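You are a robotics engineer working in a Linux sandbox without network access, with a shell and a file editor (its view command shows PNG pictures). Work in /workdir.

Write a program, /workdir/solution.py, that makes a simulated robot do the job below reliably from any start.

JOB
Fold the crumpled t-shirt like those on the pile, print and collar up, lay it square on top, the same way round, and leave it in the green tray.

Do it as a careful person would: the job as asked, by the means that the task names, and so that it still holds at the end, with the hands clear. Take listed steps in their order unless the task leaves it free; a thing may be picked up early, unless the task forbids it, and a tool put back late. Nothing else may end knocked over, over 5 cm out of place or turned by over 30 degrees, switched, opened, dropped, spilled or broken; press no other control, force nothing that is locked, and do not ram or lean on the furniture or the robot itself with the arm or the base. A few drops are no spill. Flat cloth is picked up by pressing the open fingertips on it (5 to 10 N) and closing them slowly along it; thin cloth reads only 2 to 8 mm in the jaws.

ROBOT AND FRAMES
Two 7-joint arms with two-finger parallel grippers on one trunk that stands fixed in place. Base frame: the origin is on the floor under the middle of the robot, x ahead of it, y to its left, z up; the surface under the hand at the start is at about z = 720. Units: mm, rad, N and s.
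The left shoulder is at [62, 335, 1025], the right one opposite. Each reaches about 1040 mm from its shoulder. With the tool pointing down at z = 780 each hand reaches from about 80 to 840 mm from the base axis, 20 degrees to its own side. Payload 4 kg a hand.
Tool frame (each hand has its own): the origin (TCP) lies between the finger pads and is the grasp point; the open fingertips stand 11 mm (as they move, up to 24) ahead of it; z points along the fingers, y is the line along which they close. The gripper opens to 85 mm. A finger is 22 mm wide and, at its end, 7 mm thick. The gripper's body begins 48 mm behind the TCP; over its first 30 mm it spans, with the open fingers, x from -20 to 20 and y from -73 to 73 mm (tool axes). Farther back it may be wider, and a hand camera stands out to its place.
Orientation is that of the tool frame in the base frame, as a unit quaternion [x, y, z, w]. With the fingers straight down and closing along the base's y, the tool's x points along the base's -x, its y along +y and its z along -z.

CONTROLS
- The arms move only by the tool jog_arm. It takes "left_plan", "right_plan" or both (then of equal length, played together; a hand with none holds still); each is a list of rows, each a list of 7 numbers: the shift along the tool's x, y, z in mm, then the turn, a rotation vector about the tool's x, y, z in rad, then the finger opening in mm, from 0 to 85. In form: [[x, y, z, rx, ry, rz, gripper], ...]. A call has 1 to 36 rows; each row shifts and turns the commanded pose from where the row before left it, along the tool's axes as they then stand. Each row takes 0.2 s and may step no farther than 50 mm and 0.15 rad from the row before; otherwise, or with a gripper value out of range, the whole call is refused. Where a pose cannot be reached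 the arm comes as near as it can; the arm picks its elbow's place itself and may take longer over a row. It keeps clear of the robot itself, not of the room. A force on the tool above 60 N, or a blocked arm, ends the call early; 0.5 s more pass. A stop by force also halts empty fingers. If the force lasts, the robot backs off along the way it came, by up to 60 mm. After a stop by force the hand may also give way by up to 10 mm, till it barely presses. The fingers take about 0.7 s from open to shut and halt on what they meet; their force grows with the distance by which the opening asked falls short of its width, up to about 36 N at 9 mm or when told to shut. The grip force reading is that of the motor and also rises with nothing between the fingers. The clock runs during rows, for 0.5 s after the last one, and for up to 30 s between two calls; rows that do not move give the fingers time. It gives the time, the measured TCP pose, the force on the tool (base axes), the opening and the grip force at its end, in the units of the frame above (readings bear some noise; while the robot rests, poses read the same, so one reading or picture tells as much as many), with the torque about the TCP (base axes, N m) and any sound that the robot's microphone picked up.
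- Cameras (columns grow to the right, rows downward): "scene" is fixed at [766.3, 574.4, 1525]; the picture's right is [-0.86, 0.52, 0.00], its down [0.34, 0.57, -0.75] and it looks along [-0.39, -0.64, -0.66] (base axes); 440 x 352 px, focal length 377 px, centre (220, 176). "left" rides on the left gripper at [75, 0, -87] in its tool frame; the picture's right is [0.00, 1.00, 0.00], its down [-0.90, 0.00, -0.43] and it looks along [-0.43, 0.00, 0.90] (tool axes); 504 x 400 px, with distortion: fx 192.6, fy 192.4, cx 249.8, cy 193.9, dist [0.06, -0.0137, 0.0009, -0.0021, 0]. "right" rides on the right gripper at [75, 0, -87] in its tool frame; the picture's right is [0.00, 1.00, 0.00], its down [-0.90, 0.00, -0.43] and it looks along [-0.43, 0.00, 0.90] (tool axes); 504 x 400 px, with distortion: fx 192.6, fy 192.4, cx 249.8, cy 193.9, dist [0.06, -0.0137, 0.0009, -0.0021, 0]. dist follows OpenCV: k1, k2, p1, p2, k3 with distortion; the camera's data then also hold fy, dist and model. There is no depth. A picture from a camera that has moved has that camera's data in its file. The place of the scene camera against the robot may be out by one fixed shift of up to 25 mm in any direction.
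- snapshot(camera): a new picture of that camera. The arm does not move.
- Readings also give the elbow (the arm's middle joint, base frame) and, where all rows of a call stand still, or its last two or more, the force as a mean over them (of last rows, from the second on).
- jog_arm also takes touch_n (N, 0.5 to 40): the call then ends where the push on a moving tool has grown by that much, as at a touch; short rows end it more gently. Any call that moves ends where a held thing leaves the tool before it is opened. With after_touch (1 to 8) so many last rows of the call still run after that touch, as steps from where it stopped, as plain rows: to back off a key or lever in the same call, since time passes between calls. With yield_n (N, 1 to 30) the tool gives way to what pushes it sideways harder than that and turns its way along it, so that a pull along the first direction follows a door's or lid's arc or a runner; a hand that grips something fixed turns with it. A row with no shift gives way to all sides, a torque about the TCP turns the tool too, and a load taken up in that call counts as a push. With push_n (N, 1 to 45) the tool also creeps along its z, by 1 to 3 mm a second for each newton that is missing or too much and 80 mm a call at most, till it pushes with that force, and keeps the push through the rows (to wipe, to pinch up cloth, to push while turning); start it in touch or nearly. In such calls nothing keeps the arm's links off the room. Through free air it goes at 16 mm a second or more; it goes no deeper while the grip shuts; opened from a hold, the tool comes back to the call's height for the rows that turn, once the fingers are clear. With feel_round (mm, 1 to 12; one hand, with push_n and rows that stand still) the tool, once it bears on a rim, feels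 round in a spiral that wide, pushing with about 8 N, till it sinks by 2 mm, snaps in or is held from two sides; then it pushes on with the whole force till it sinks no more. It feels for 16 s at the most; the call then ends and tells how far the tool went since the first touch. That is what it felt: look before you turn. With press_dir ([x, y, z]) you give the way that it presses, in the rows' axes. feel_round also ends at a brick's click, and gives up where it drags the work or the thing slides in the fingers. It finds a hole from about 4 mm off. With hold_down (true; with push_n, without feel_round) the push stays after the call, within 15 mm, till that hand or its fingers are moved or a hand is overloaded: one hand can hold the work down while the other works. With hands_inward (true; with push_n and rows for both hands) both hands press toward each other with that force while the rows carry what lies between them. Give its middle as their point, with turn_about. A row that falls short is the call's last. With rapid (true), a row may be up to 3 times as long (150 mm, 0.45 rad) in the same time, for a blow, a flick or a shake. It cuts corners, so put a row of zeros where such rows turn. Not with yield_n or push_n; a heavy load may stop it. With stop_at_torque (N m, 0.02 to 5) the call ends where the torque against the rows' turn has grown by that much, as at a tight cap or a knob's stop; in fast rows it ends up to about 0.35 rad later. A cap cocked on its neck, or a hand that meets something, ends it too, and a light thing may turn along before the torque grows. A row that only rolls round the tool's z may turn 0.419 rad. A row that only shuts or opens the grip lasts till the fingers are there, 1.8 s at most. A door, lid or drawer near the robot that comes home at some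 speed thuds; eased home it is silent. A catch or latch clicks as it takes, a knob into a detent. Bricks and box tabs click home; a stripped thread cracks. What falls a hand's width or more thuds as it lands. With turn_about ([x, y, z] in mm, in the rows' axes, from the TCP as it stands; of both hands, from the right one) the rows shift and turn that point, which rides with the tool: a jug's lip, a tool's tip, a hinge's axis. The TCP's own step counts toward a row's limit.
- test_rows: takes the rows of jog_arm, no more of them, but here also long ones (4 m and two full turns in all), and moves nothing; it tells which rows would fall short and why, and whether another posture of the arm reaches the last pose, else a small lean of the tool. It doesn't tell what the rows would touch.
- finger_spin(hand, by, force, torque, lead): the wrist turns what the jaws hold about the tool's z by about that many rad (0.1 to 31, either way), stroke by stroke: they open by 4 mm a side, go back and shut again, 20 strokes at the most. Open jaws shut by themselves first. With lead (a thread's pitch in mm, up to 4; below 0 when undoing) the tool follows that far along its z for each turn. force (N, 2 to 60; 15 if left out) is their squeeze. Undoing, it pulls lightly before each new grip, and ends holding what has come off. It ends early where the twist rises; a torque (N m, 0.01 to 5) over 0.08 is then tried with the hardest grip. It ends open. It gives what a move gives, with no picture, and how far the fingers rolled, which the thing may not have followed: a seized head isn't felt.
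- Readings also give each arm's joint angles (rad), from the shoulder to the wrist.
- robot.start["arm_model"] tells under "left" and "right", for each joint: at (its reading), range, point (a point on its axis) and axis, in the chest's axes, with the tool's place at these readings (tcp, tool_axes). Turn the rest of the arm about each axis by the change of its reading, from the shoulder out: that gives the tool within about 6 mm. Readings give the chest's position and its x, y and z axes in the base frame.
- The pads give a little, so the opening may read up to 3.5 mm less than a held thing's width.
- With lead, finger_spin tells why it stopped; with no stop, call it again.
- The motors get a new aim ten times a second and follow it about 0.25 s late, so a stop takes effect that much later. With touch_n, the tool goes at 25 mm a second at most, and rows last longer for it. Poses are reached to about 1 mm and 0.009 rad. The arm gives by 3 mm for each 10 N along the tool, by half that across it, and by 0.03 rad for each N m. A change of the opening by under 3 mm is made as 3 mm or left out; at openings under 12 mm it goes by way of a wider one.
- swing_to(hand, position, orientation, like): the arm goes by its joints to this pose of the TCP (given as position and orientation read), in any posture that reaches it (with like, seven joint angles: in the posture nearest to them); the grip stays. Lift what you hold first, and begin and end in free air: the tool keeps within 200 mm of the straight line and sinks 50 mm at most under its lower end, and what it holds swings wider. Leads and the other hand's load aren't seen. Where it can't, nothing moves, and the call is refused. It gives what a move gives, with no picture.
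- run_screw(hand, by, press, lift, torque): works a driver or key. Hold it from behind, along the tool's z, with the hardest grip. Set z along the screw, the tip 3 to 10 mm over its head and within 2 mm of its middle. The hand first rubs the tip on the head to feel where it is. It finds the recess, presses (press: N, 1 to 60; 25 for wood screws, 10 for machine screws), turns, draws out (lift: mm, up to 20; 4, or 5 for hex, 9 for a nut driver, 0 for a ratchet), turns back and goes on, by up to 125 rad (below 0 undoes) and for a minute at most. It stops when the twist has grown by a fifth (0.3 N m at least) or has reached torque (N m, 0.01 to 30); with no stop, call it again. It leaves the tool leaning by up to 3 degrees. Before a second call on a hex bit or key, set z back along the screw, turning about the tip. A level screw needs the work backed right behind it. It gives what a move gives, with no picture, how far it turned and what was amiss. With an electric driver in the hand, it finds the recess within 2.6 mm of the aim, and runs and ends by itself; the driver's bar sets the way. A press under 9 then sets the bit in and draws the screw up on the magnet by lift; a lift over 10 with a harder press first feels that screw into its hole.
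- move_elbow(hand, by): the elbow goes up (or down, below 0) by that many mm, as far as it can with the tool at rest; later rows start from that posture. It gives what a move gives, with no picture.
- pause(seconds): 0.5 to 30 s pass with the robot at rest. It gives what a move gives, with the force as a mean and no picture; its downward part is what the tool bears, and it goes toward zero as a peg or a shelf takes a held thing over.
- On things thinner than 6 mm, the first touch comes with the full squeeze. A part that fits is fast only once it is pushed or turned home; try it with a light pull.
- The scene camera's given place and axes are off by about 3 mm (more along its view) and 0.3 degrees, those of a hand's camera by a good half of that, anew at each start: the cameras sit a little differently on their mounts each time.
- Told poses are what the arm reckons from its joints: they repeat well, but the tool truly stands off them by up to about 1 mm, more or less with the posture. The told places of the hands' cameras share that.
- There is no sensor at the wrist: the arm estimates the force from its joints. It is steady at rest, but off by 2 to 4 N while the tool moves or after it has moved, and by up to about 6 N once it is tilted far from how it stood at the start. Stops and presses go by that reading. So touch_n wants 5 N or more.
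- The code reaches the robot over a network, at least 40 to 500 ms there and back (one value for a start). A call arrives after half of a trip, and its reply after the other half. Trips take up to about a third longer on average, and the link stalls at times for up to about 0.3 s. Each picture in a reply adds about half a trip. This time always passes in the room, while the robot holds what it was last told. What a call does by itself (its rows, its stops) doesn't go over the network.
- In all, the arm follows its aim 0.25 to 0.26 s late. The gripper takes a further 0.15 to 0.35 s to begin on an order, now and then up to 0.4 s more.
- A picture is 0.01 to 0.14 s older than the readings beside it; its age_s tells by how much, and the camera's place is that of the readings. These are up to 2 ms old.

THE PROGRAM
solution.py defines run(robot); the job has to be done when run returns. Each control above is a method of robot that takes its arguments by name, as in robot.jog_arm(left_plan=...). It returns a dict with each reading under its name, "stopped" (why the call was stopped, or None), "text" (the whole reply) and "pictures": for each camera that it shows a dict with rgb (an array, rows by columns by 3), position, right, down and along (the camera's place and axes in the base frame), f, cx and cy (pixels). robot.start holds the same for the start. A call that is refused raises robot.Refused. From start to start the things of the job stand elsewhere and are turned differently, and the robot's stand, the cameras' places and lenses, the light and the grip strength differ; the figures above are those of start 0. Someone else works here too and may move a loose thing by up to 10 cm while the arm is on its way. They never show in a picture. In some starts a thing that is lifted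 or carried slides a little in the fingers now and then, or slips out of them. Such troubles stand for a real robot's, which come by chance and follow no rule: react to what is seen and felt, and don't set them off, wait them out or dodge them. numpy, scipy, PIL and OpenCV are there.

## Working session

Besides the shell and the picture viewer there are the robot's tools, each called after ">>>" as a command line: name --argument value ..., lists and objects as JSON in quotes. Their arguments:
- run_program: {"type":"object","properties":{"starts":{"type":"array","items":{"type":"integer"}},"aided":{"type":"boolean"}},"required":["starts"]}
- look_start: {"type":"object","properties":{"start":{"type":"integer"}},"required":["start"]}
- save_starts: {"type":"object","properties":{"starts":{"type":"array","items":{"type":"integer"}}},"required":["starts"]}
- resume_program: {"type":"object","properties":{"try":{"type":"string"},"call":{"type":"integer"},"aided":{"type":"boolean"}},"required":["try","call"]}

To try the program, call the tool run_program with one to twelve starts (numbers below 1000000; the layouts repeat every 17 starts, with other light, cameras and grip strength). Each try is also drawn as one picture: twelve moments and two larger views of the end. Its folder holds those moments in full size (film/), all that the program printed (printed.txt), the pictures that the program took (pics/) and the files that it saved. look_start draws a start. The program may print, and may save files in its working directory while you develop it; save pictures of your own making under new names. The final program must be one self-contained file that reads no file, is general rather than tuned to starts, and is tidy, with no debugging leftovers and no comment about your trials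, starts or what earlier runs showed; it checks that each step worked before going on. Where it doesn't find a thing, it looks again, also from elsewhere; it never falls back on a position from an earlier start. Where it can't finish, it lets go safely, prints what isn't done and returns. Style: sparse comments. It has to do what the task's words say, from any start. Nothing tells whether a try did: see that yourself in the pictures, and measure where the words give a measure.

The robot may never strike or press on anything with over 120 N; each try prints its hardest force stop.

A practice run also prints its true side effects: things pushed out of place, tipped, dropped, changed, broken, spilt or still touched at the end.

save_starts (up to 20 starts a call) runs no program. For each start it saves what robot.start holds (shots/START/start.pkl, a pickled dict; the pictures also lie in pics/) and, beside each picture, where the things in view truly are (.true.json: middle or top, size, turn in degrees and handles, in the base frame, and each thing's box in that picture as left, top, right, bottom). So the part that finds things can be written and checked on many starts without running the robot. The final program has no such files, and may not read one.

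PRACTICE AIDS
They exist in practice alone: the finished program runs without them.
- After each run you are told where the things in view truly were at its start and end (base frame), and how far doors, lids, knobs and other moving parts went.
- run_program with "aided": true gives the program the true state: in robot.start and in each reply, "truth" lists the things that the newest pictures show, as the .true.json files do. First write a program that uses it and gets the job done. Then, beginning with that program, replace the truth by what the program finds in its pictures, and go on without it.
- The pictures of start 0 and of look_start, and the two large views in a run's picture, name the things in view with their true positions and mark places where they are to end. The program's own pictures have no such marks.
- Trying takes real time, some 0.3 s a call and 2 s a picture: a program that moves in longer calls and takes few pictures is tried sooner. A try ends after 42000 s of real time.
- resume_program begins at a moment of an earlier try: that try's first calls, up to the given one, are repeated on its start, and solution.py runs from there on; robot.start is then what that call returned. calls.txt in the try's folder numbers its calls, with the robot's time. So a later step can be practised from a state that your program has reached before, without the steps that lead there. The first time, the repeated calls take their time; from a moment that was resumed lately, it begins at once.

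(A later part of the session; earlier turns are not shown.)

```bash
cd /workdir; cat src/e_job.py
```

```text
# ---------------------------------------------------------------- the job

EMPTY = 1.0         # shut fingers read less than this with nothing in them
ATTEMPTS = 1


class Job:
    def __init__(self, robot):
        self.arms, self.flat = Arms(robot), Pattern()
        self.bins, self.homes = {}, {}
        self.table = self.stage = self.way = self.pile = None
        self.in_basket, self.tips_taken, self.leeway = True, 0, 1.0

    # ---- looking

    def look(self, centre, apart=170):
        """Views from both hands over a place on the table."""
        ahead = facing(centre)
        self.arms.go((FAST, {hand: pose(centre - 90 * ahead + SIDE[hand] * apart * left_of(ahead), 1120,
                                        angle_of(ahead), 0.2 * ahead, 85) for hand in HANDS}))
        return [View(self.arms.picture(hand)) for hand in HANDS]

    def peer(self, centre):
        """Two close views from one hand."""
        hand = hand_for(centre)
        ahead, views = outward(hand, centre), []
        for side in (-50, 50):
            spot = leaned(hand, pose(centre - 25 * ahead + side * left_of(ahead), 940, angle_of(ahead), 0.2 * ahead, 85))
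            self.arms.go((FAST, {**PARK, hand: altered(spot, -300 * (spot[4:6] - 0.2 * ahead))}))
            views.append(View(self.arms.picture(hand)))
        return views

    def survey(self):
        views = []
        for centre, apart in (((570, 0), 330), ((700, 0), 470), ((450, 0), 470)):
            views += self.look(np.array(centre, float), apart)
            bins = {kind: container(views, kind) for kind in RIM}
            if all(mask is not None for mask in bins.values()):
                self.bins, self.table = bins, table_top(views, bins['basket'] | bins['tray'])
                return
        raise Trouble('the basket and the tray were not both found')

    def see(self, kind):
        """Close views of the basket or the tray, wherever it stands now."""
        for _ in range(3):
            expected = middle_of(self.bins[kind])
            views = self.peer(expected)
            found = container(views, kind)
            if found is None:
                self.survey()
                continue
            self.bins[kind] = found
            if dist(middle_of(found), expected) < 45:
                return views
        raise Trouble(f'the {kind} is not found')

    def see_pile(self):
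        self.pile = pile_in(self.see('tray'), self.bins['tray'])
        log('pile', self.pile.centre, angle_of(self.pile.way), self.pile.length, self.pile.width, self.pile.z, (self.pile.bar - self.pile.centre) @ frame_of(self.pile.way).T)  #D

    def see_cloth(self, centre, z=TABLE + 4):
        """Views and outline of the cloth on the bare table; the outline is None without any."""
        bare = self.table & (depth_in(self.bins['tray'] | self.bins['basket']) < -10)
        for _ in range(2):
            views = self.look(centre)
            mask = cloth_in(views, z, bare)
            if area(mask) < 9000:
                return views, None
            seen_from, centre = centre, np.clip(middle_of(mask), (420, -300), (700, 300))
            if dist(centre, seen_from) < 150:
                break
        return views, mask

    def walls(self):
        return np.minimum(*(np.abs(depth_in(mask)) for mask in self.bins.values()))

    # ---- pinching and carrying

    def pinch(self, carry, feel):
        arms = self.arms
        ready = {hand: grip.opening(carry.shut[hand]) for hand, grip in carry.grips.items()}
        rest = {hand: carry.shut[hand] for hand in HANDS if hand not in ready}
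        over = [{**rest, **{hand: altered(p, up=up) for hand, p in ready.items()}} for up in (130, feel or 30)]
        arms.go((FAST, over[0]))
        arms.raise_elbows()
        arms.go((50, over[1]), *([] if feel else [(15, ready)]))
        if feel:
            arms.play([{hand: altered(p, up=-3) for hand, p in ready.items()}], touch_n=6)
        shut = {}
        for hand, p in ready.items():
            lift = max(arms.at[hand][2] - p[2], 0) + np.clip((arms.force(hand)[2] - 5) / 3.3, 0, 15)
            shut[hand] = altered(carry.shut[hand], up=lift)
        arms.play(between(arms.at, shut, 5, 1), pressing=True, tolerant=True)
        for _ in range(2):
            if max(arms.width(hand) for hand in ready) > 9 and min(arms.squeeze(hand) for hand in ready) < 25:
                arms.wait()
        log('pinched', *[arms.width(hand) for hand in ready], *[arms.squeeze(hand) for hand in ready])  #D
        if min(arms.width(hand) for hand in ready) < EMPTY:
            raise Trouble('a pinch came up empty')

    def release(self, ways):
        """Open the fingers and draw them off the cloth, each hand along its way."""
        at = self.arms.at
        self.arms.go((FAST, {hand: altered(at[hand], gap=22) for hand in ways}),
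                     (14, {hand: altered(at[hand], 22 * way, 8, gap=26) for hand, way in ways.items()}),
                     (60, {hand: altered(at[hand], 35 * way, 110, gap=40) for hand, way in ways.items()}))

    def carry(self, grips, paths, feel=0):
        """Pinch, follow the best of the paths and let go. The last `feel` mm down to the cloth go by touch."""
        carry = Carry(self.arms.at, grips, paths, self.walls())
        self.pinch(carry, feel)
        self.arms.go(*carry.legs)
        self.arms.picture('scene')  #D
        log('carried', *[self.arms.width(hand) for hand in carry.grips])  #D
        if min(self.arms.width(hand) for hand in carry.grips) < EMPTY:
            raise Trouble('the shirt slipped from the fingers')
        self.release({hand: unit(carry.legs[-1][1][hand][:2] - carry.legs[-3][1][hand][:2]) for hand in carry.grips})

    def let_go(self):
        """Set down on the stage whatever hangs from the hands, open them and lift them clear."""
        arms = self.arms
        holding = [hand for hand in HANDS if arms.at[hand][6] == 0 and arms.at[hand][2] > TABLE + 120]
        with contextlib.suppress(Trouble):
            if holding:
                shift = self.stage - np.mean([arms.at[hand][:2] for hand in holding], 0)
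                over = {hand: pose(arms.at[hand][:2] + shift, max(arms.at[hand][2], 1000), arms.at[hand][3]) for hand in holding}
                arms.go((CARRY, {**PARK, **over}), (60, {hand: pose(p, TABLE + 60, p[3]) for hand, p in over.items()}))
        with contextlib.suppress(Trouble):
            arms.play([{hand: altered(p, gap=max(p[6], 30)) for hand, p in arms.at.items()}], tolerant=True)
            arms.go((60, {hand: altered(p, up=max(0, 900 - p[2])) for hand, p in arms.at.items()}))
            arms.raise_elbows()

    # ---- making room

    def slide(self, kind, views, centre, way):
        """Take the basket or the tray by its rim and slide it to this place and way round."""
        arms, box = self.arms, Box(self.bins[kind])
        turn = wrap(2 * (angle_of(way) - angle_of(box.way))) / 2
        hand, start, end = rim_hold(kind, box, centre, turn, cloth_in(views, RIM[kind] - 30, self.bins[kind]))
        arms.go((FAST, {**PARK, hand: altered(start, up=150, gap=34)}), (60, {hand: altered(start, up=35, gap=34)}))
        arms.play([{hand: altered(start, gap=34)}], touch_n=12)
        if arms.at[hand][2] > start[2] + 8:
            raise Trouble(f'the fingers met something at the rim of the {kind}')
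        arms.go((FAST, {hand: start}))
        if arms.width(hand) < EMPTY:
            raise Trouble(f'the fingers missed the rim of the {kind}')
        self.homes.setdefault(kind, box)
        arms.go((40, {hand: end}), (40, {hand: end}))
        arms.go((FAST, {hand: altered(end, gap=30)}), (60, {hand: altered(end, up=120, gap=30)}))
        self.bins[kind] = painted(centre + (outline(self.bins[kind]) - box.centre) @ frame_of(heading(turn)))

    def make_room(self):
        """Slide the basket, and the tray if need be, off a stage on which the shirt can lie flat."""
        self.see_pile()
        for _ in range(4):
            views = self.see('basket')
            shifts, self.stage, self.way = arrange(self.table, self.bins)
            log('stage', shifts['basket'], self.stage, angle_of(self.way), 'tray', shifts['tray'])  #D
            try:
                for kind, shift in shifts.items():
                    if shift.any():
                        self.move_to(kind, Box(self.bins[kind]).centre + shift, Box(self.bins[kind]).way, views if kind == 'basket' else None)
                return
            except Trouble as trouble:
                log('TROUBLE', trouble)  #D
                self.let_go()
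                self.see('tray')
        raise Trouble('no room could be made on the table')

    def move_to(self, kind, centre, way, views=None):
        self.slide(kind, views or self.see(kind), centre, way)
        self.see(kind)
        box = Box(self.bins[kind])
        log('slid', kind, box.centre - centre, box.way @ left_of(way))  #D
        if dist(box.centre, centre) > 20 or abs(box.way @ left_of(way)) > 0.2:
            raise Trouble(f'the {kind} did not go where it was slid')

    def put_back(self, kind):
        home = self.homes[kind]
        for _ in range(3):
            try:
                return self.move_to(kind, home.centre, home.way)
            except Trouble as trouble:
                log('TROUBLE', trouble)  #D
                self.let_go()
        print(f'Not done: the {kind} is not back in its place.')

    # ---- spreading

    def draw_out(self, grip, feel=30):
        """Lift the shirt by one tip and lay it out as a strip."""
        self.tips_taken += 1
        paths = []
        for travel in (self.way, -self.way):
            turn = wrap(angle_of(travel) - angle_of(-grip.inward))
            for share in (0, 1):
                paths.append((lay_path([grip], self.stage + 205 * travel, travel, share * turn, 430, drag=40, rise=70), 0.3 - 0.3 * share))
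        self.carry([grip], paths, feel)

    def spread(self, grips, keep, travels, hang, slack):
        """Lift the shirt by two grips and lay it flat. `keep` is the way of travel that keeps the same face up."""
        paths = []
        for travel, extra in travels:
            for way in keep:
                for turn in wrap(angle_of(travel) - angle_of(way)) + np.array([0, -2, 2]) * np.pi:
                    if abs(turn) < 3.7:
                        paths.append((lay_path(grips, self.stage + (hang - 10) / 2 * travel, travel, turn, hang, slack=slack), extra))
        self.carry(grips, paths)

    def spread_by(self, shirt, hold):
        grips = shirt.grips(hold)
        collar = -1 if hold == 'hem' else 1
        out = collar * left_of(unit(grips[1].point - grips[0].point))
        travels = [(collar * way, 0.02 * strain(self.stage[None], way)[0]) for way in (self.way, -self.way)]
        hang = {'hem': 365, 'shoulders': 335, 'sleeves': 275}[hold]
        self.spread(grips, [out if shirt.bar is None else -out], travels, hang, 6)

    def spread_ends(self, grips):
        out = left_of(unit(grips[1].point - grips[0].point))
        self.spread(grips, [out, -out], [(left_of(self.way), 0), (-left_of(self.way), 0)], 290, 15)

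    def first_way(self, moves):
        """Make the first of the moves that the hands can make, and give its name."""
        for name, move, *arguments in moves:
            with contextlib.suppress(NoWay):
                log('MOVE', name)  #D
                move(*arguments)
                return name
        raise Trouble('no part of the shirt can be pinched')

    def tip_moves(self, mask, **options):
        """Moves that draw the shirt out by a tip; another tip comes first each time."""
        tips = loose_tips(mask, **options)
        first = self.tips_taken % min(len(tips), 3)
        return [('tip', self.draw_out, grip) for grip in tips[first:] + tips[:first]]

    def fetch(self):
        """Bring the shirt to the stage from the basket or from the tray."""
        heap = cloth_in(self.see('basket'), TABLE + 12, self.bins['basket'])
        if area(heap) > 5000:
            self.first_way(self.tip_moves(heap, z=TABLE + 4))
            self.in_basket, self.tips_taken = False, 0
            return
        self.in_basket = False
        raise Trouble('the shirt is not found')

    def unfold(self):
        """Spread the shirt until it lies flat on its face."""
        last = None
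        for _ in range(7):
            try:
                views, mask = (None, None) if self.in_basket else self.see_cloth(self.stage)
                if mask is None:
                    self.fetch()
                    continue
                shirt = Shirt(views, mask, self.flat)
                log('SHIRT', shirt.score, shirt.centre, angle_of(shirt.way), 'flaw', shirt.flaw(), 'wr', 100 * shirt.wrinkles(), 'area', area(shirt.mask), 'bar', shirt.bar, *[x for h in HOLDS for x in (h, shirt.exposure(h))])  #D
                if shirt.flat_on_its_face(self.leeway):
                    return shirt
                holds = sorted((hold for hold in HOLDS if shirt.exposure(hold) < 12), key=lambda hold: (hold == 'sleeves', hold == last))
                moves, ends = [(hold, self.spread_by, shirt, hold) for hold in holds], shirt.ends()
                if dist(ends[0].point, ends[1].point) > 350 and last != 'ends':
                    moves.insert(len(moves) if shirt.score > 0.5 else 0, ('ends', self.spread_ends, ends))
                last = self.first_way(moves + self.tip_moves(mask))
            except Trouble as trouble:
                log('TROUBLE', trouble)  #D
                self.let_go()
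        raise Trouble('the shirt does not come to lie flat')

    # ---- folding

    def see_folded(self, shirt, pattern):
        views, mask = self.see_cloth(shirt.centre)
        if mask is None:
            raise Trouble('the shirt is not on the table')
        shirt = Shirt(views, mask, pattern, shirt.way)
        log('FOLDED', shirt.score, shirt.centre, angle_of(shirt.way), 'flaw', shirt.flaw())  #D
        if shirt.flaw() > 20 * self.leeway + 20:
            raise Trouble('a side fold came out crooked')
        return shirt

    def fold_side(self, shirt, side, half):
        grips = [shirt.grip_at((HEM[0] + 24, side * HEM[1]), (0, -side), 16),
                 shirt.grip_at((SLEEVE[0], side * SLEEVE[1]), (0, -side), 24)]
        goals = [shirt.place((along, side * (2 * half - 6) - across)) for along, across in (shirt.local(grip.point) for grip in grips)]
        self.carry(grips, [(fold_path(grips, goals, TABLE + 12), 0)])

    def fold_over(self, shirt):
        grips = [shirt.grip_at((184, side * 74), (-1, 0), 28, swivel=0.8) for side in (1, -1)]
        goals = [shirt.place(shirt.local(grip.point) * [-1, 1]) for grip in grips]
        self.carry(grips, [(fold_path(grips, goals, TABLE + 20, VARIANT['arch']), 0)])

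    def fold(self, shirt):
        """Fold both sides in and the collar over to the hem."""
        half = self.pile.width / 2 + 5
        self.fold_side(shirt, 1, half)
        shirt = self.see_folded(shirt, Pattern(half))
        self.fold_side(shirt, -1, half)
        shirt = self.see_folded(shirt, Pattern(half, half))
        self.fold_over(shirt)
        views, mask = self.see_cloth(shirt.place((-100, 0)), TABLE + 12)
        if mask is None:
            raise Trouble('the shirt is not on the table')
        bundle = Bundle(views, mask, TABLE + 20, -shirt.way)
        log('BUNDLE', bundle.centre, angle_of(bundle.way), bundle.length, bundle.width, (bundle.bar - bundle.centre) @ frame_of(bundle.way).T)  #D
        self.peer(bundle.centre)  #D
        return bundle

    def stack(self, bundle):
        self.see_pile()
        end = VARIANT['end']
        out = end * bundle.way
        bite = 38 if end > 0 else 30
        grip = Grip(bundle.centre + bundle.length / 2 * out, -out, bite, swivel=0)
        travel, reach = end * self.pile.way, bundle.length / 2 - bite
        turns = wrap(angle_of(travel) - angle_of(out)) + np.array([0, -2, 2]) * np.pi
        self.carry([grip], [(lay_path([grip], self.pile.centre + reach * travel, travel, turn, bundle.length - bite,
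                                      self.pile.z + 2, VARIANT['drag'], rise=75), 0) for turn in turns])
        self.see('tray')

    def work(self):
        self.survey()
        self.make_room()
        for attempt in range(ATTEMPTS):
            self.leeway = 1 + 0.15 * attempt
            try:
                return self.stack(self.fold(self.unfold()))
            except Trouble as trouble:
                log('TROUBLE', trouble)  #D
                if attempt == ATTEMPTS - 1:
                    raise
                self.let_go()


def run(robot):
    debug_start(robot)  #D
    job = Job(robot)
    job.arms.play([{'right': altered(job.arms.at['right'], gap=0)}], tolerant=True); job.arms.wait(); log('EMPTY', job.arms.width('right'), job.arms.squeeze('right'))  #D
    try:
        job.work()
    except Trouble as trouble:
        print(f'Not done: {trouble}.')
        job.let_go()
    for kind in reversed(list(job.homes)):
        job.put_back(kind)
    with contextlib.suppress(Trouble):
        job.arms.go((FAST, PARK))
```

```bash
cd /workdir; cat src/a_base.py src/b_sight.py
```

```text
"""Spread a crumpled t-shirt on the table, fold it like those on the pile and lay it on top."""
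import contextlib
import itertools
import math

import cv2
import numpy as np
from scipy import ndimage
from scipy.spatial.transform import Rotation

HANDS = ('left', 'right')
SIDE = {'left': 1, 'right': -1}
SHOULDER = {'left': np.array([62.0, 335, 1025]), 'right': np.array([62.0, -335, 1025])}
UPPER_ARM, FOREARM = 420.6, 314.5
TIP = 24.0          # shut fingertips ahead of the TCP
HAND = 334.0        # shut fingertips ahead of the wrist
TABLE = 720.0


class Trouble(Exception):
    """A step did not work."""


class NoWay(Trouble):
    """The hands cannot make a move; nothing has been touched."""


def unit(v):
    return np.divide(v, max(math.hypot(*v), 1e-9))


def heading(angle):
    return np.array([np.cos(angle), np.sin(angle)])


def angle_of(v):
    return float(np.arctan2(v[1], v[0]))


def left_of(v):
    return np.array([-v[1], v[0]])


def frame_of(way):
    """Rows: this way and the way to its left."""
    return np.array([way, left_of(way)])


def wrap(angle):
    return (angle + np.pi) % (2 * np.pi) - np.pi


def dist(a, b):
    return math.dist(np.ravel(a), np.ravel(b))


# ---------------------------------------------------------------- arms
# A pose is [x, y, z of the fingertips, yaw, lean x, lean y, opening]. The yaw is the heading of the
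# camera's side of the hand; the lean is the way the fingers point off the vertical, in rad.

def pose(xy, z, yaw, lean=(0, 0), gap=0):
    return np.array([xy[0], xy[1], z, yaw, lean[0], lean[1], gap], float)


def altered(p, shift=(0, 0), up=0, turn=0, lean=(0, 0), gap=None):
    q = p + [shift[0], shift[1], up, turn, lean[0], lean[1], 0]
    if gap is not None:
        q[6] = gap
    return q


def axes(p):
    c, s = np.cos(p[3]), np.sin(p[3])
    return cv2.Rodrigues(np.array([p[5], -p[4], 0.0]))[0] @ [[c, s, 0], [s, -c, 0], [0, 0, -1]]


def pointing(p):
    tilt = np.hypot(p[4], p[5])
    return np.append(p[4:6] * np.sinc(tilt / np.pi), -np.cos(tilt))


def skeleton(hand, p):
    """Shoulder, raised elbow, wrist and fingertips."""
    shoulder, wrist = SHOULDER[hand], p[:3] - HAND * pointing(p)
    span = min(dist(wrist, shoulder), UPPER_ARM + FOREARM - 1)
    way = unit(wrist - shoulder)
    along = (UPPER_ARM ** 2 - FOREARM ** 2 + span ** 2) / (2 * span)
    rise = np.sqrt(max(UPPER_ARM ** 2 - along ** 2, 0))
    return np.array([shoulder, shoulder + along * way + rise * unit([0, 0, 1] - way[2] * way), wrist, p[:3]])


def camera_of(p):
    return p[:3] + axes(p) @ (80, 0, -111)


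def reachable(hand, p):
    shoulder, elbow, wrist, tip = skeleton(hand, p)
    bend = np.arccos(np.clip(unit(wrist - elbow) @ unit(tip - wrist), -1, 1))
    return 275 < dist(wrist, shoulder) < 708 and bend < 1.92 and camera_of(p)[2] > TABLE + 70


def hand_for(xy):
    return 'left' if xy[1] > 0 else 'right'


def outward(hand, xy):
    return unit(np.asarray(xy)[:2] - SHOULDER[hand][:2])


def facing(xy):
    """The way both arms together face to work at a place."""
    return unit(np.add(xy, [300, 0]))


def leaned(hand, p, level=False):
    """The pose with the least added lean that the arm reaches. A `level` lean keeps both fingertips as low."""
    way = outward(hand, p)
    if dist(skeleton(hand, p)[2], SHOULDER[hand]) < 300:
        way = -way
    if level:
        way = np.sign(way @ heading(p[3])) * heading(p[3])
    for tilt in np.arange(0, 0.75 if level else 1.25, 0.03):
        q = altered(p, lean=tilt * way)
        if reachable(hand, q):
            return q
    raise Trouble(f'the {hand} hand does not reach {np.round(p[:3])}')


def twist(hand, xy, yaw):
    """How far the last joint is from the middle of its range."""
    return abs(yaw - angle_of(outward(hand, xy)))


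def arm_gap(poses):
    """Room between the two arms."""
    t = np.linspace(0, 1, 9)
    radii = np.append(np.stack([t * 0 + 60, t * 0 + 57, np.interp(t, [0, 0.7, 0.8, 1], [62, 62, 50, 18])], 1), 34)
    balls = []
    for hand in HANDS:
        joints = skeleton(hand, poses[hand])
        balls.append(np.vstack([*(joints[:-1] + t[:, None, None] * np.diff(joints, axis=0)), camera_of(poses[hand])]))
    return float((np.linalg.norm(balls[0][:, None] - balls[1], axis=2) - radii[:, None] - radii).min())


def settled(poses, level=False):
    """Both hands' poses, leaned as far as reach and the room between the arms demand."""
    left, right = poses['left'][:2], poses['right'][:2]
    apart = unit(unit(left - right) + 1.2 * left_of(facing((left + right) / 2)))
    ways = {hand: -SIDE[hand] * apart for hand in HANDS}
    if level:
        ways = {hand: way @ heading(poses[hand][3]) * heading(poses[hand][3]) for hand, way in ways.items()}
    for tilt in np.arange(0, 0.7, 0.04):
        tried = {hand: leaned(hand, altered(poses[hand], lean=tilt * ways[hand]), level) for hand in HANDS}
        if arm_gap(tried) > 0:
            return tried
    raise Trouble('the arms would meet')


def between(a, b, step, turn):
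    """Evenly spaced poses from a to b."""
    rows = 1
    for hand in b:
        swing = dist(a[hand][3:6], b[hand][3:6])
        rows = max(rows, int(np.ceil((dist(a[hand][:3], b[hand][:3]) + TIP * swing) / step)), int(np.ceil(swing / turn)))
    return [{hand: a[hand] + (b[hand] - a[hand]) * k / rows for hand in b} for k in range(1, rows + 1)]


def route(start, legs):
    """Rows through the legs. A leg is a pace in mm a row and the poses of the hands that move."""
    rows = []
    for pace, goal in legs:
        goal = {**start, **goal}
        rows += [settled(row) for row in between(start, goal, pace, 0.34)]
        start = goal
    return rows


class Arms:
    def __init__(self, robot):
        self.robot, self.state, self.at = robot, robot.start, {}
        for hand in HANDS:
            roll = self.state[hand + '_joint angles'][6]
            self.at[hand] = self.measured(hand, -SIDE[hand] * roll, min(85, self.width(hand)))

    def width(self, hand):
        return self.state[hand + '_width']

    def squeeze(self, hand):
        return self.state[hand + '_grip_force']

    def wait(self):
        self.state = self.robot.pause(seconds=0.5)

    def force(self, hand):
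        return np.array(self.state[hand + '_contact_force'])

    def measured(self, hand, near_yaw, gap):
        frame = Rotation.from_quat(self.state[hand + '_orientation']).as_matrix()
        z = frame[:, 2]
        lean = unit(z[:2]) * np.arccos(np.clip(-z[2], -1, 1))
        x = Rotation.from_rotvec([-lean[1], lean[0], 0]).apply(frame[:, 0])
        tip = self.state[hand + '_position'] + TIP * z
        return pose(tip, tip[2], near_yaw + wrap(angle_of(x) - near_yaw), lean, gap)

    def raise_elbows(self):
        """Bring the arms back to the elbow-up posture that the plans assume, with the hands at rest."""
        for hand in HANDS:
            joints = self.state[hand + '_joint angles']
            elbow = skeleton(hand, self.at[hand])[1]
            with contextlib.suppress(self.robot.Refused):
                if max(abs(joints[0]), abs(joints[2])) > 2.1:
                    azimuth = angle_of(outward(hand, self.at[hand]))
                    like = [-SIDE[hand] * azimuth, 0.5, 0, joints[3], 0, 1.2, -SIDE[hand] * (self.at[hand][3] - azimuth)]
                    self.state = self.robot.swing_to(hand=hand, position=list(map(float, self.state[hand + '_position'])),
                                                     orientation=list(map(float, self.state[hand + '_orientation'])),
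                                                     like=list(map(float, like)))
                    log('SWING', hand); log_move(self, [self.at], {})  #D
                sag = float(elbow[2] - self.state[hand + '_elbow'][2])
                if dist(elbow, self.state[hand + '_elbow']) > 90 and sag > 5:
                    self.state = self.robot.move_elbow(hand=hand, by=sag)
                    log('ELBOW', hand, sag); log_move(self, [self.at], {})  #D

    def go(self, *legs):
        self.play(route(self.at, legs), rapid=True)

    def play(self, rows, pressing=False, tolerant=False, **options):
        step, turn = (140, 0.43) if options.get('rapid') else (46, 0.14)
        track = []
        for row in rows:
            track += between(track[-1] if track else self.at, row, step, turn)
        for first in range(0, len(track), 36):
            self._jog(track[first:first + 36], pressing, tolerant or 'touch_n' in options, options)

    def _jog(self, track, pressing, tolerant, options):
        plans = {}
        for hand in track[0]:
            poses = [self.at[hand]] + [row[hand] for row in track]
            frames = [axes(p) for p in poses]
            tcps = [p[:3] - TIP * f[:, 2] for p, f in zip(poses, frames)]
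            plans[hand + '_plan'] = [
                [*(frames[i].T @ (tcps[i + 1] - tcps[i])).tolist(),
                 *Rotation.from_matrix(frames[i].T @ frames[i + 1]).as_rotvec().tolist(),
                 float(np.clip(poses[i + 1][6], 0, 85))] for i in range(len(track))]
        try:
            self.state = self.robot.jog_arm(**plans, **options)
        except self.robot.Refused as refusal:
            raise Trouble(f'a move was refused: {refusal}')
        log_move(self, track, options)  #D
        short = False
        for hand, goal in track[-1].items():
            nearest = min([self.at[hand]] + [row[hand] for row in track],
                          key=lambda p: dist(axes(p), Rotation.from_quat(self.state[hand + '_orientation']).as_matrix()))
            now = self.measured(hand, nearest[3], goal[6])
            miss = dist(now[:3], goal[:3]) + 100 * dist(now[3:6], goal[3:6])
            short |= miss > 25
            self.at[hand] = now if self.state['stopped'] or miss > (25 if pressing else 7) else goal
        if not tolerant and (short or self.state['stopped']):
            raise Trouble(f"a move ended early: {self.state['stopped'] or 'out of reach'}")

    def picture(self, camera):
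        reply = self.robot.snapshot(camera=camera)
        log_snap(camera, reply)  #D
        return reply['pictures'][camera]
# ---------------------------------------------------------------- sight
# Pictures are turned into maps of level planes: rows along x, columns along y.

CELL = 2.0
ORIGIN = np.array([100.0, -1150.0])
GRID = np.stack(np.meshgrid(np.arange(520), np.arange(1150), indexing='ij'), -1) * CELL + ORIGIN
FAR, RIGHT = 900.0, -570.0      # nothing is moved nearer to the walls than this
RIM = {'basket': TABLE + 45, 'tray': TABLE + 60}
FINGER_OUTLINE = [(0, 400), (0, 322), (45, 282), (90, 280), (112, 264), (148, 222), (168, 215), (184, 218),
                  (190, 250), (164, 306), (170, 338), (198, 316), (250, 316), (250, 400)]


def sample(chart, points):
    index = np.round((np.asarray(points) - ORIGIN) / CELL).astype(int)
    return chart[np.clip(index[..., 0], 0, chart.shape[0] - 1), np.clip(index[..., 1], 0, chart.shape[1] - 1)]


def painted(polygon):
    chart = np.zeros(GRID.shape[:2], np.uint8)
    cv2.fillPoly(chart, [np.round((polygon - ORIGIN) / CELL * 16).astype(np.int32)[:, ::-1]], 1, shift=4)
    return chart > 0


def depth_in(mask):
    """Distance to the edge of a mask, positive inside."""
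    inside, outside = (cv2.distanceTransform(m.astype(np.uint8), cv2.DIST_L2, 5) for m in (mask, ~mask))
    return CELL * np.clip(np.where(mask, inside - 0.5, 0.5 - outside), -1e3, 1e3)


def opened(mask, mm):
    size = int(mm / CELL) | 1
    return cv2.morphologyEx(mask.astype(np.uint8), cv2.MORPH_OPEN, cv2.getStructuringElement(cv2.MORPH_ELLIPSE, (size, size))) > 0


def closed(mask, mm):
    return ~opened(~mask, mm)


def area(mask):
    return float(mask.sum()) * CELL ** 2


def middle_of(mask):
    return GRID[mask].mean(0)


def outline(mask):
    """Edge of the largest patch, counter-clockwise; None without one."""
    contours, _ = cv2.findContours(mask.astype(np.uint8), cv2.RETR_EXTERNAL, cv2.CHAIN_APPROX_NONE)
    if not contours:
        return None
    points = max(contours, key=cv2.contourArea)[:, 0, ::-1] * CELL + ORIGIN
    return points if cv2.contourArea(points.astype(np.float32), True) > 0 else points[::-1]


def patch(mask):
    edge = outline(mask)
    return mask if edge is None else painted(edge)


def hull(mask):
    edge = outline(mask)
    return mask if edge is None else painted(cv2.convexHull(edge.astype(np.float32))[:, 0])


class View:
    """One picture of a hand's camera, taken with open fingers, sorted into kinds of surface."""

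    def __init__(self, picture):
        self.camera, self.level, self.grid = picture, None, None
        rgb = cv2.GaussianBlur(np.asarray(picture['rgb'], np.float32), (0, 0), 0.7)
        logs = np.log(rgb + 4)
        red, yellow = logs[..., 0] - logs[..., 1], logs[..., 1] - logs[..., 2]
        seen = np.ones(red.shape, np.uint8)
        fingers = np.array(FINGER_OUTLINE)
        cv2.fillPoly(seen, [fingers, fingers * [-1, 1] + [498, 0]], 0)
        seen[310:, -8:] = 0
        wood = (seen > 0) & (red > 0.12) & (red < 0.65) & (yellow > 0.2) & (np.abs(yellow - red - 0.15) < 0.3)
        if wood.mean() > 0.05:
            red += np.clip(0.4 - np.median(red[wood]), -0.02, 0.14)
            yellow += np.clip(0.5 - np.median(yellow[wood]), -0.02, 0.16)
        lit = rgb.max(2) > 22
        cloth = np.minimum.reduce([yellow - 0.17 - 1.8 * red, yellow - 0.57, 2 * red + 0.1])
        self.layers = {
            'seen': seen - 0.5,
            'cloth': np.where(lit, cloth, -0.3),
            'tray': np.where(lit, np.minimum(-0.15 - red, yellow - 0.2), -0.3),
            'basket': np.where(lit, np.minimum(0.05 - yellow, -0.03 - red), -0.3),
            'wood': np.where(lit, np.minimum(red - 0.1, yellow - np.maximum(0.2, 1.15 * red - 0.15)), -0.3),
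            'yellow': yellow,
            'light': logs[..., 1]}

    def pixels(self, points, z):
        c = self.camera
        frame = np.array([c['right'], c['down'], c['along']], np.float32)
        rays = (points - c['position'][:2]).astype(np.float32) @ frame[:, :2].T + np.float32(z - c['position'][2]) * frame[:, 2]
        x, y = (rays[..., i] / np.maximum(rays[..., 2], 1) for i in (0, 1))
        k1, k2, p1, p2, fx, fy, cx, cy = np.float32([*c['dist'][:4], c['f'], c['fy'], c['cx'], c['cy']])
        r = np.minimum(x * x + y * y, 3.5)
        bulge = 1 + k1 * r + k2 * r * r
        return ((x * bulge + 2 * p1 * x * y + p2 * (r + 2 * x * x)) * fx + cx,
                np.where(r < 3.2, (y * bulge + p1 * (r + 2 * y * y) + 2 * p2 * x * y) * fy + cy, np.float32(-9)))

    def read(self, layer, pixels):
        return cv2.remap(self.layers[layer].astype(np.float32), *pixels, cv2.INTER_LINEAR, borderValue=-1)

    def chart(self, layer, z):
        if z != self.level:
            self.level, self.grid = z, self.pixels(GRID, z)
        return self.read(layer, self.grid)

    def mask(self, layer, z):
        return (self.chart(layer, z) > 0) & (self.chart('seen', z) > 0.4)


def agreed(views, layer, z):
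    """Where all views that see a place show this surface there."""
    some = np.any([view.mask(layer, z) for view in views], 0)
    return some & np.all([view.mask(layer, z) | ~view.mask('seen', z) for view in views], 0)


def cloth_in(views, z, within):
    """The largest piece of cloth within a region, with its dark folds filled in."""
    return patch(opened(closed(agreed(views, 'cloth', z) & within, 22), 8))


def container(views, kind):
    """Footprint of the basket or the tray; None if it is not in view."""
    top, foot = (hull(opened(np.any([view.mask(kind, z) for view in views], 0), 5)) for z in (RIM[kind], TABLE))
    return top & foot if area(top & foot) > 9000 else None


def table_top(views, things):
    """The table, from its near edge and from where its colour or brightness breaks off on the left."""
    x, y = GRID[:, 0, 0], GRID[0, :, 1]
    known = np.any([view.mask('seen', TABLE) for view in views], 0)
    top = np.any([view.mask(layer, TABLE) for view in views for layer in ('wood', 'cloth', 'tray', 'basket')], 0)
    gaps, nearest = ndimage.distance_transform_edt(~known, return_indices=True)
    top = patch(opened(closed(top[tuple(nearest)], 24) & (gaps * CELL < 70), 60))
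    near = np.median(x[top.argmax(0)][np.abs(y) < 450])
    rows = (x > max(near + 30, 340)) & (x < 800)
    light = np.percentile(views[0].chart('light', TABLE)[rows], 70, axis=0)
    ends = (top[rows].mean(0) < 0.3) | (np.roll(light, 6) - light > 0.25)
    taken = y[things.any(0)]
    left, right = y[ends & (y > taken.max() + 110)].min(initial=y[-1]), min(RIGHT, taken.min())
    return (GRID[..., 0] > near) & (GRID[..., 0] < FAR) & (GRID[..., 1] < left) & (GRID[..., 1] > right)


class Box:
    """The smallest rectangle round a mask; `way` runs along its longer side."""

    def __init__(self, mask):
        centre, size, degrees = cv2.minAreaRect(outline(mask).astype(np.float32))
        self.centre, self.size = np.array(centre), np.sort(size)[::-1] + CELL
        self.way = heading(np.radians(degrees + 90 * (size[1] > size[0])))


def print_marks(views, mask, z):
    """How much bluer than the cloth each place within the mask is."""
    inner = depth_in(mask) > 12
    total, count = np.zeros(mask.shape), np.zeros(mask.shape)
    for view in views:
        yellow, seen = view.chart('yellow', z), view.mask('seen', z) & inner
        if seen.any():
            total += seen * (np.median(yellow[seen]) - yellow)
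            count += seen
    return total / np.maximum(count, 1)


def print_bar(marks):
    """Middle of the solid bar under the collar; None if it does not show."""
    blurred = cv2.GaussianBlur(marks, (0, 0), 4 / CELL)
    if blurred.max() < 0.5:
        return None
    labels, _ = ndimage.label(blurred > 0.6 * blurred.max())
    return middle_of(labels == labels.flat[blurred.argmax()])


class Bundle:
    """A folded shirt or the pile: centre, way to the collar, length and width."""

    def __init__(self, views, mask, z, way=None):
        self.mask, self.z, self.edge = mask, z, outline(mask)
        marks = print_marks(views, mask, z)
        self.bar = print_bar(marks)
        if self.bar is None:
            raise Trouble('no print shows on the folded shirt')
        offsets = GRID[mask] - self.bar
        weights = np.clip(marks[mask] - 0.12, 0, 0.3) * (np.linalg.norm(offsets, axis=1) > 22)
        rough = angle_of(-(weights @ offsets) if way is None else way)
        self.way = heading(min(rough + np.radians(np.arange(-40, 40.1, 0.5)), key=self.unevenness))
        (back, right), (front, left) = self.extent(self.way)
        self.length, self.width = front - back, left - right
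        self.centre = (front + back) / 2 * self.way + (left + right) / 2 * left_of(self.way)

    def extent(self, way):
        flat = self.edge @ frame_of(way).T
        return np.percentile(flat, 4, axis=0), np.percentile(flat, 96, axis=0)

    def unevenness(self, angle):
        """How far the edge runs from the two sides and the folded end of its rectangle."""
        way = heading(angle)
        along, across = self.edge @ way, self.edge @ left_of(way)
        (back, right), (_, left) = self.extent(way)
        return np.minimum(np.abs([along - back, across - right, across - left]).min(0), 15).mean()


def top_height(views, middle, heights):
    """The height at which two views of the cloth round a place look alike."""
    near = GRID[np.linalg.norm(GRID - middle, axis=2) < 70][None]
    return max(heights, key=lambda z: np.corrcoef(*(view.read('yellow', view.pixels(near, z))[0] for view in views))[0, 1])


def pile_in(views, tray):
    rough = cloth_in(views, RIM['tray'], tray)
    if area(rough) < 12000:
        raise Trouble('no pile shows in the tray')
    z = top_height(views, middle_of(rough), TABLE + np.arange(20, 100, 4))
    return Bundle(views, cloth_in(views, z - 4, tray), z)
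```

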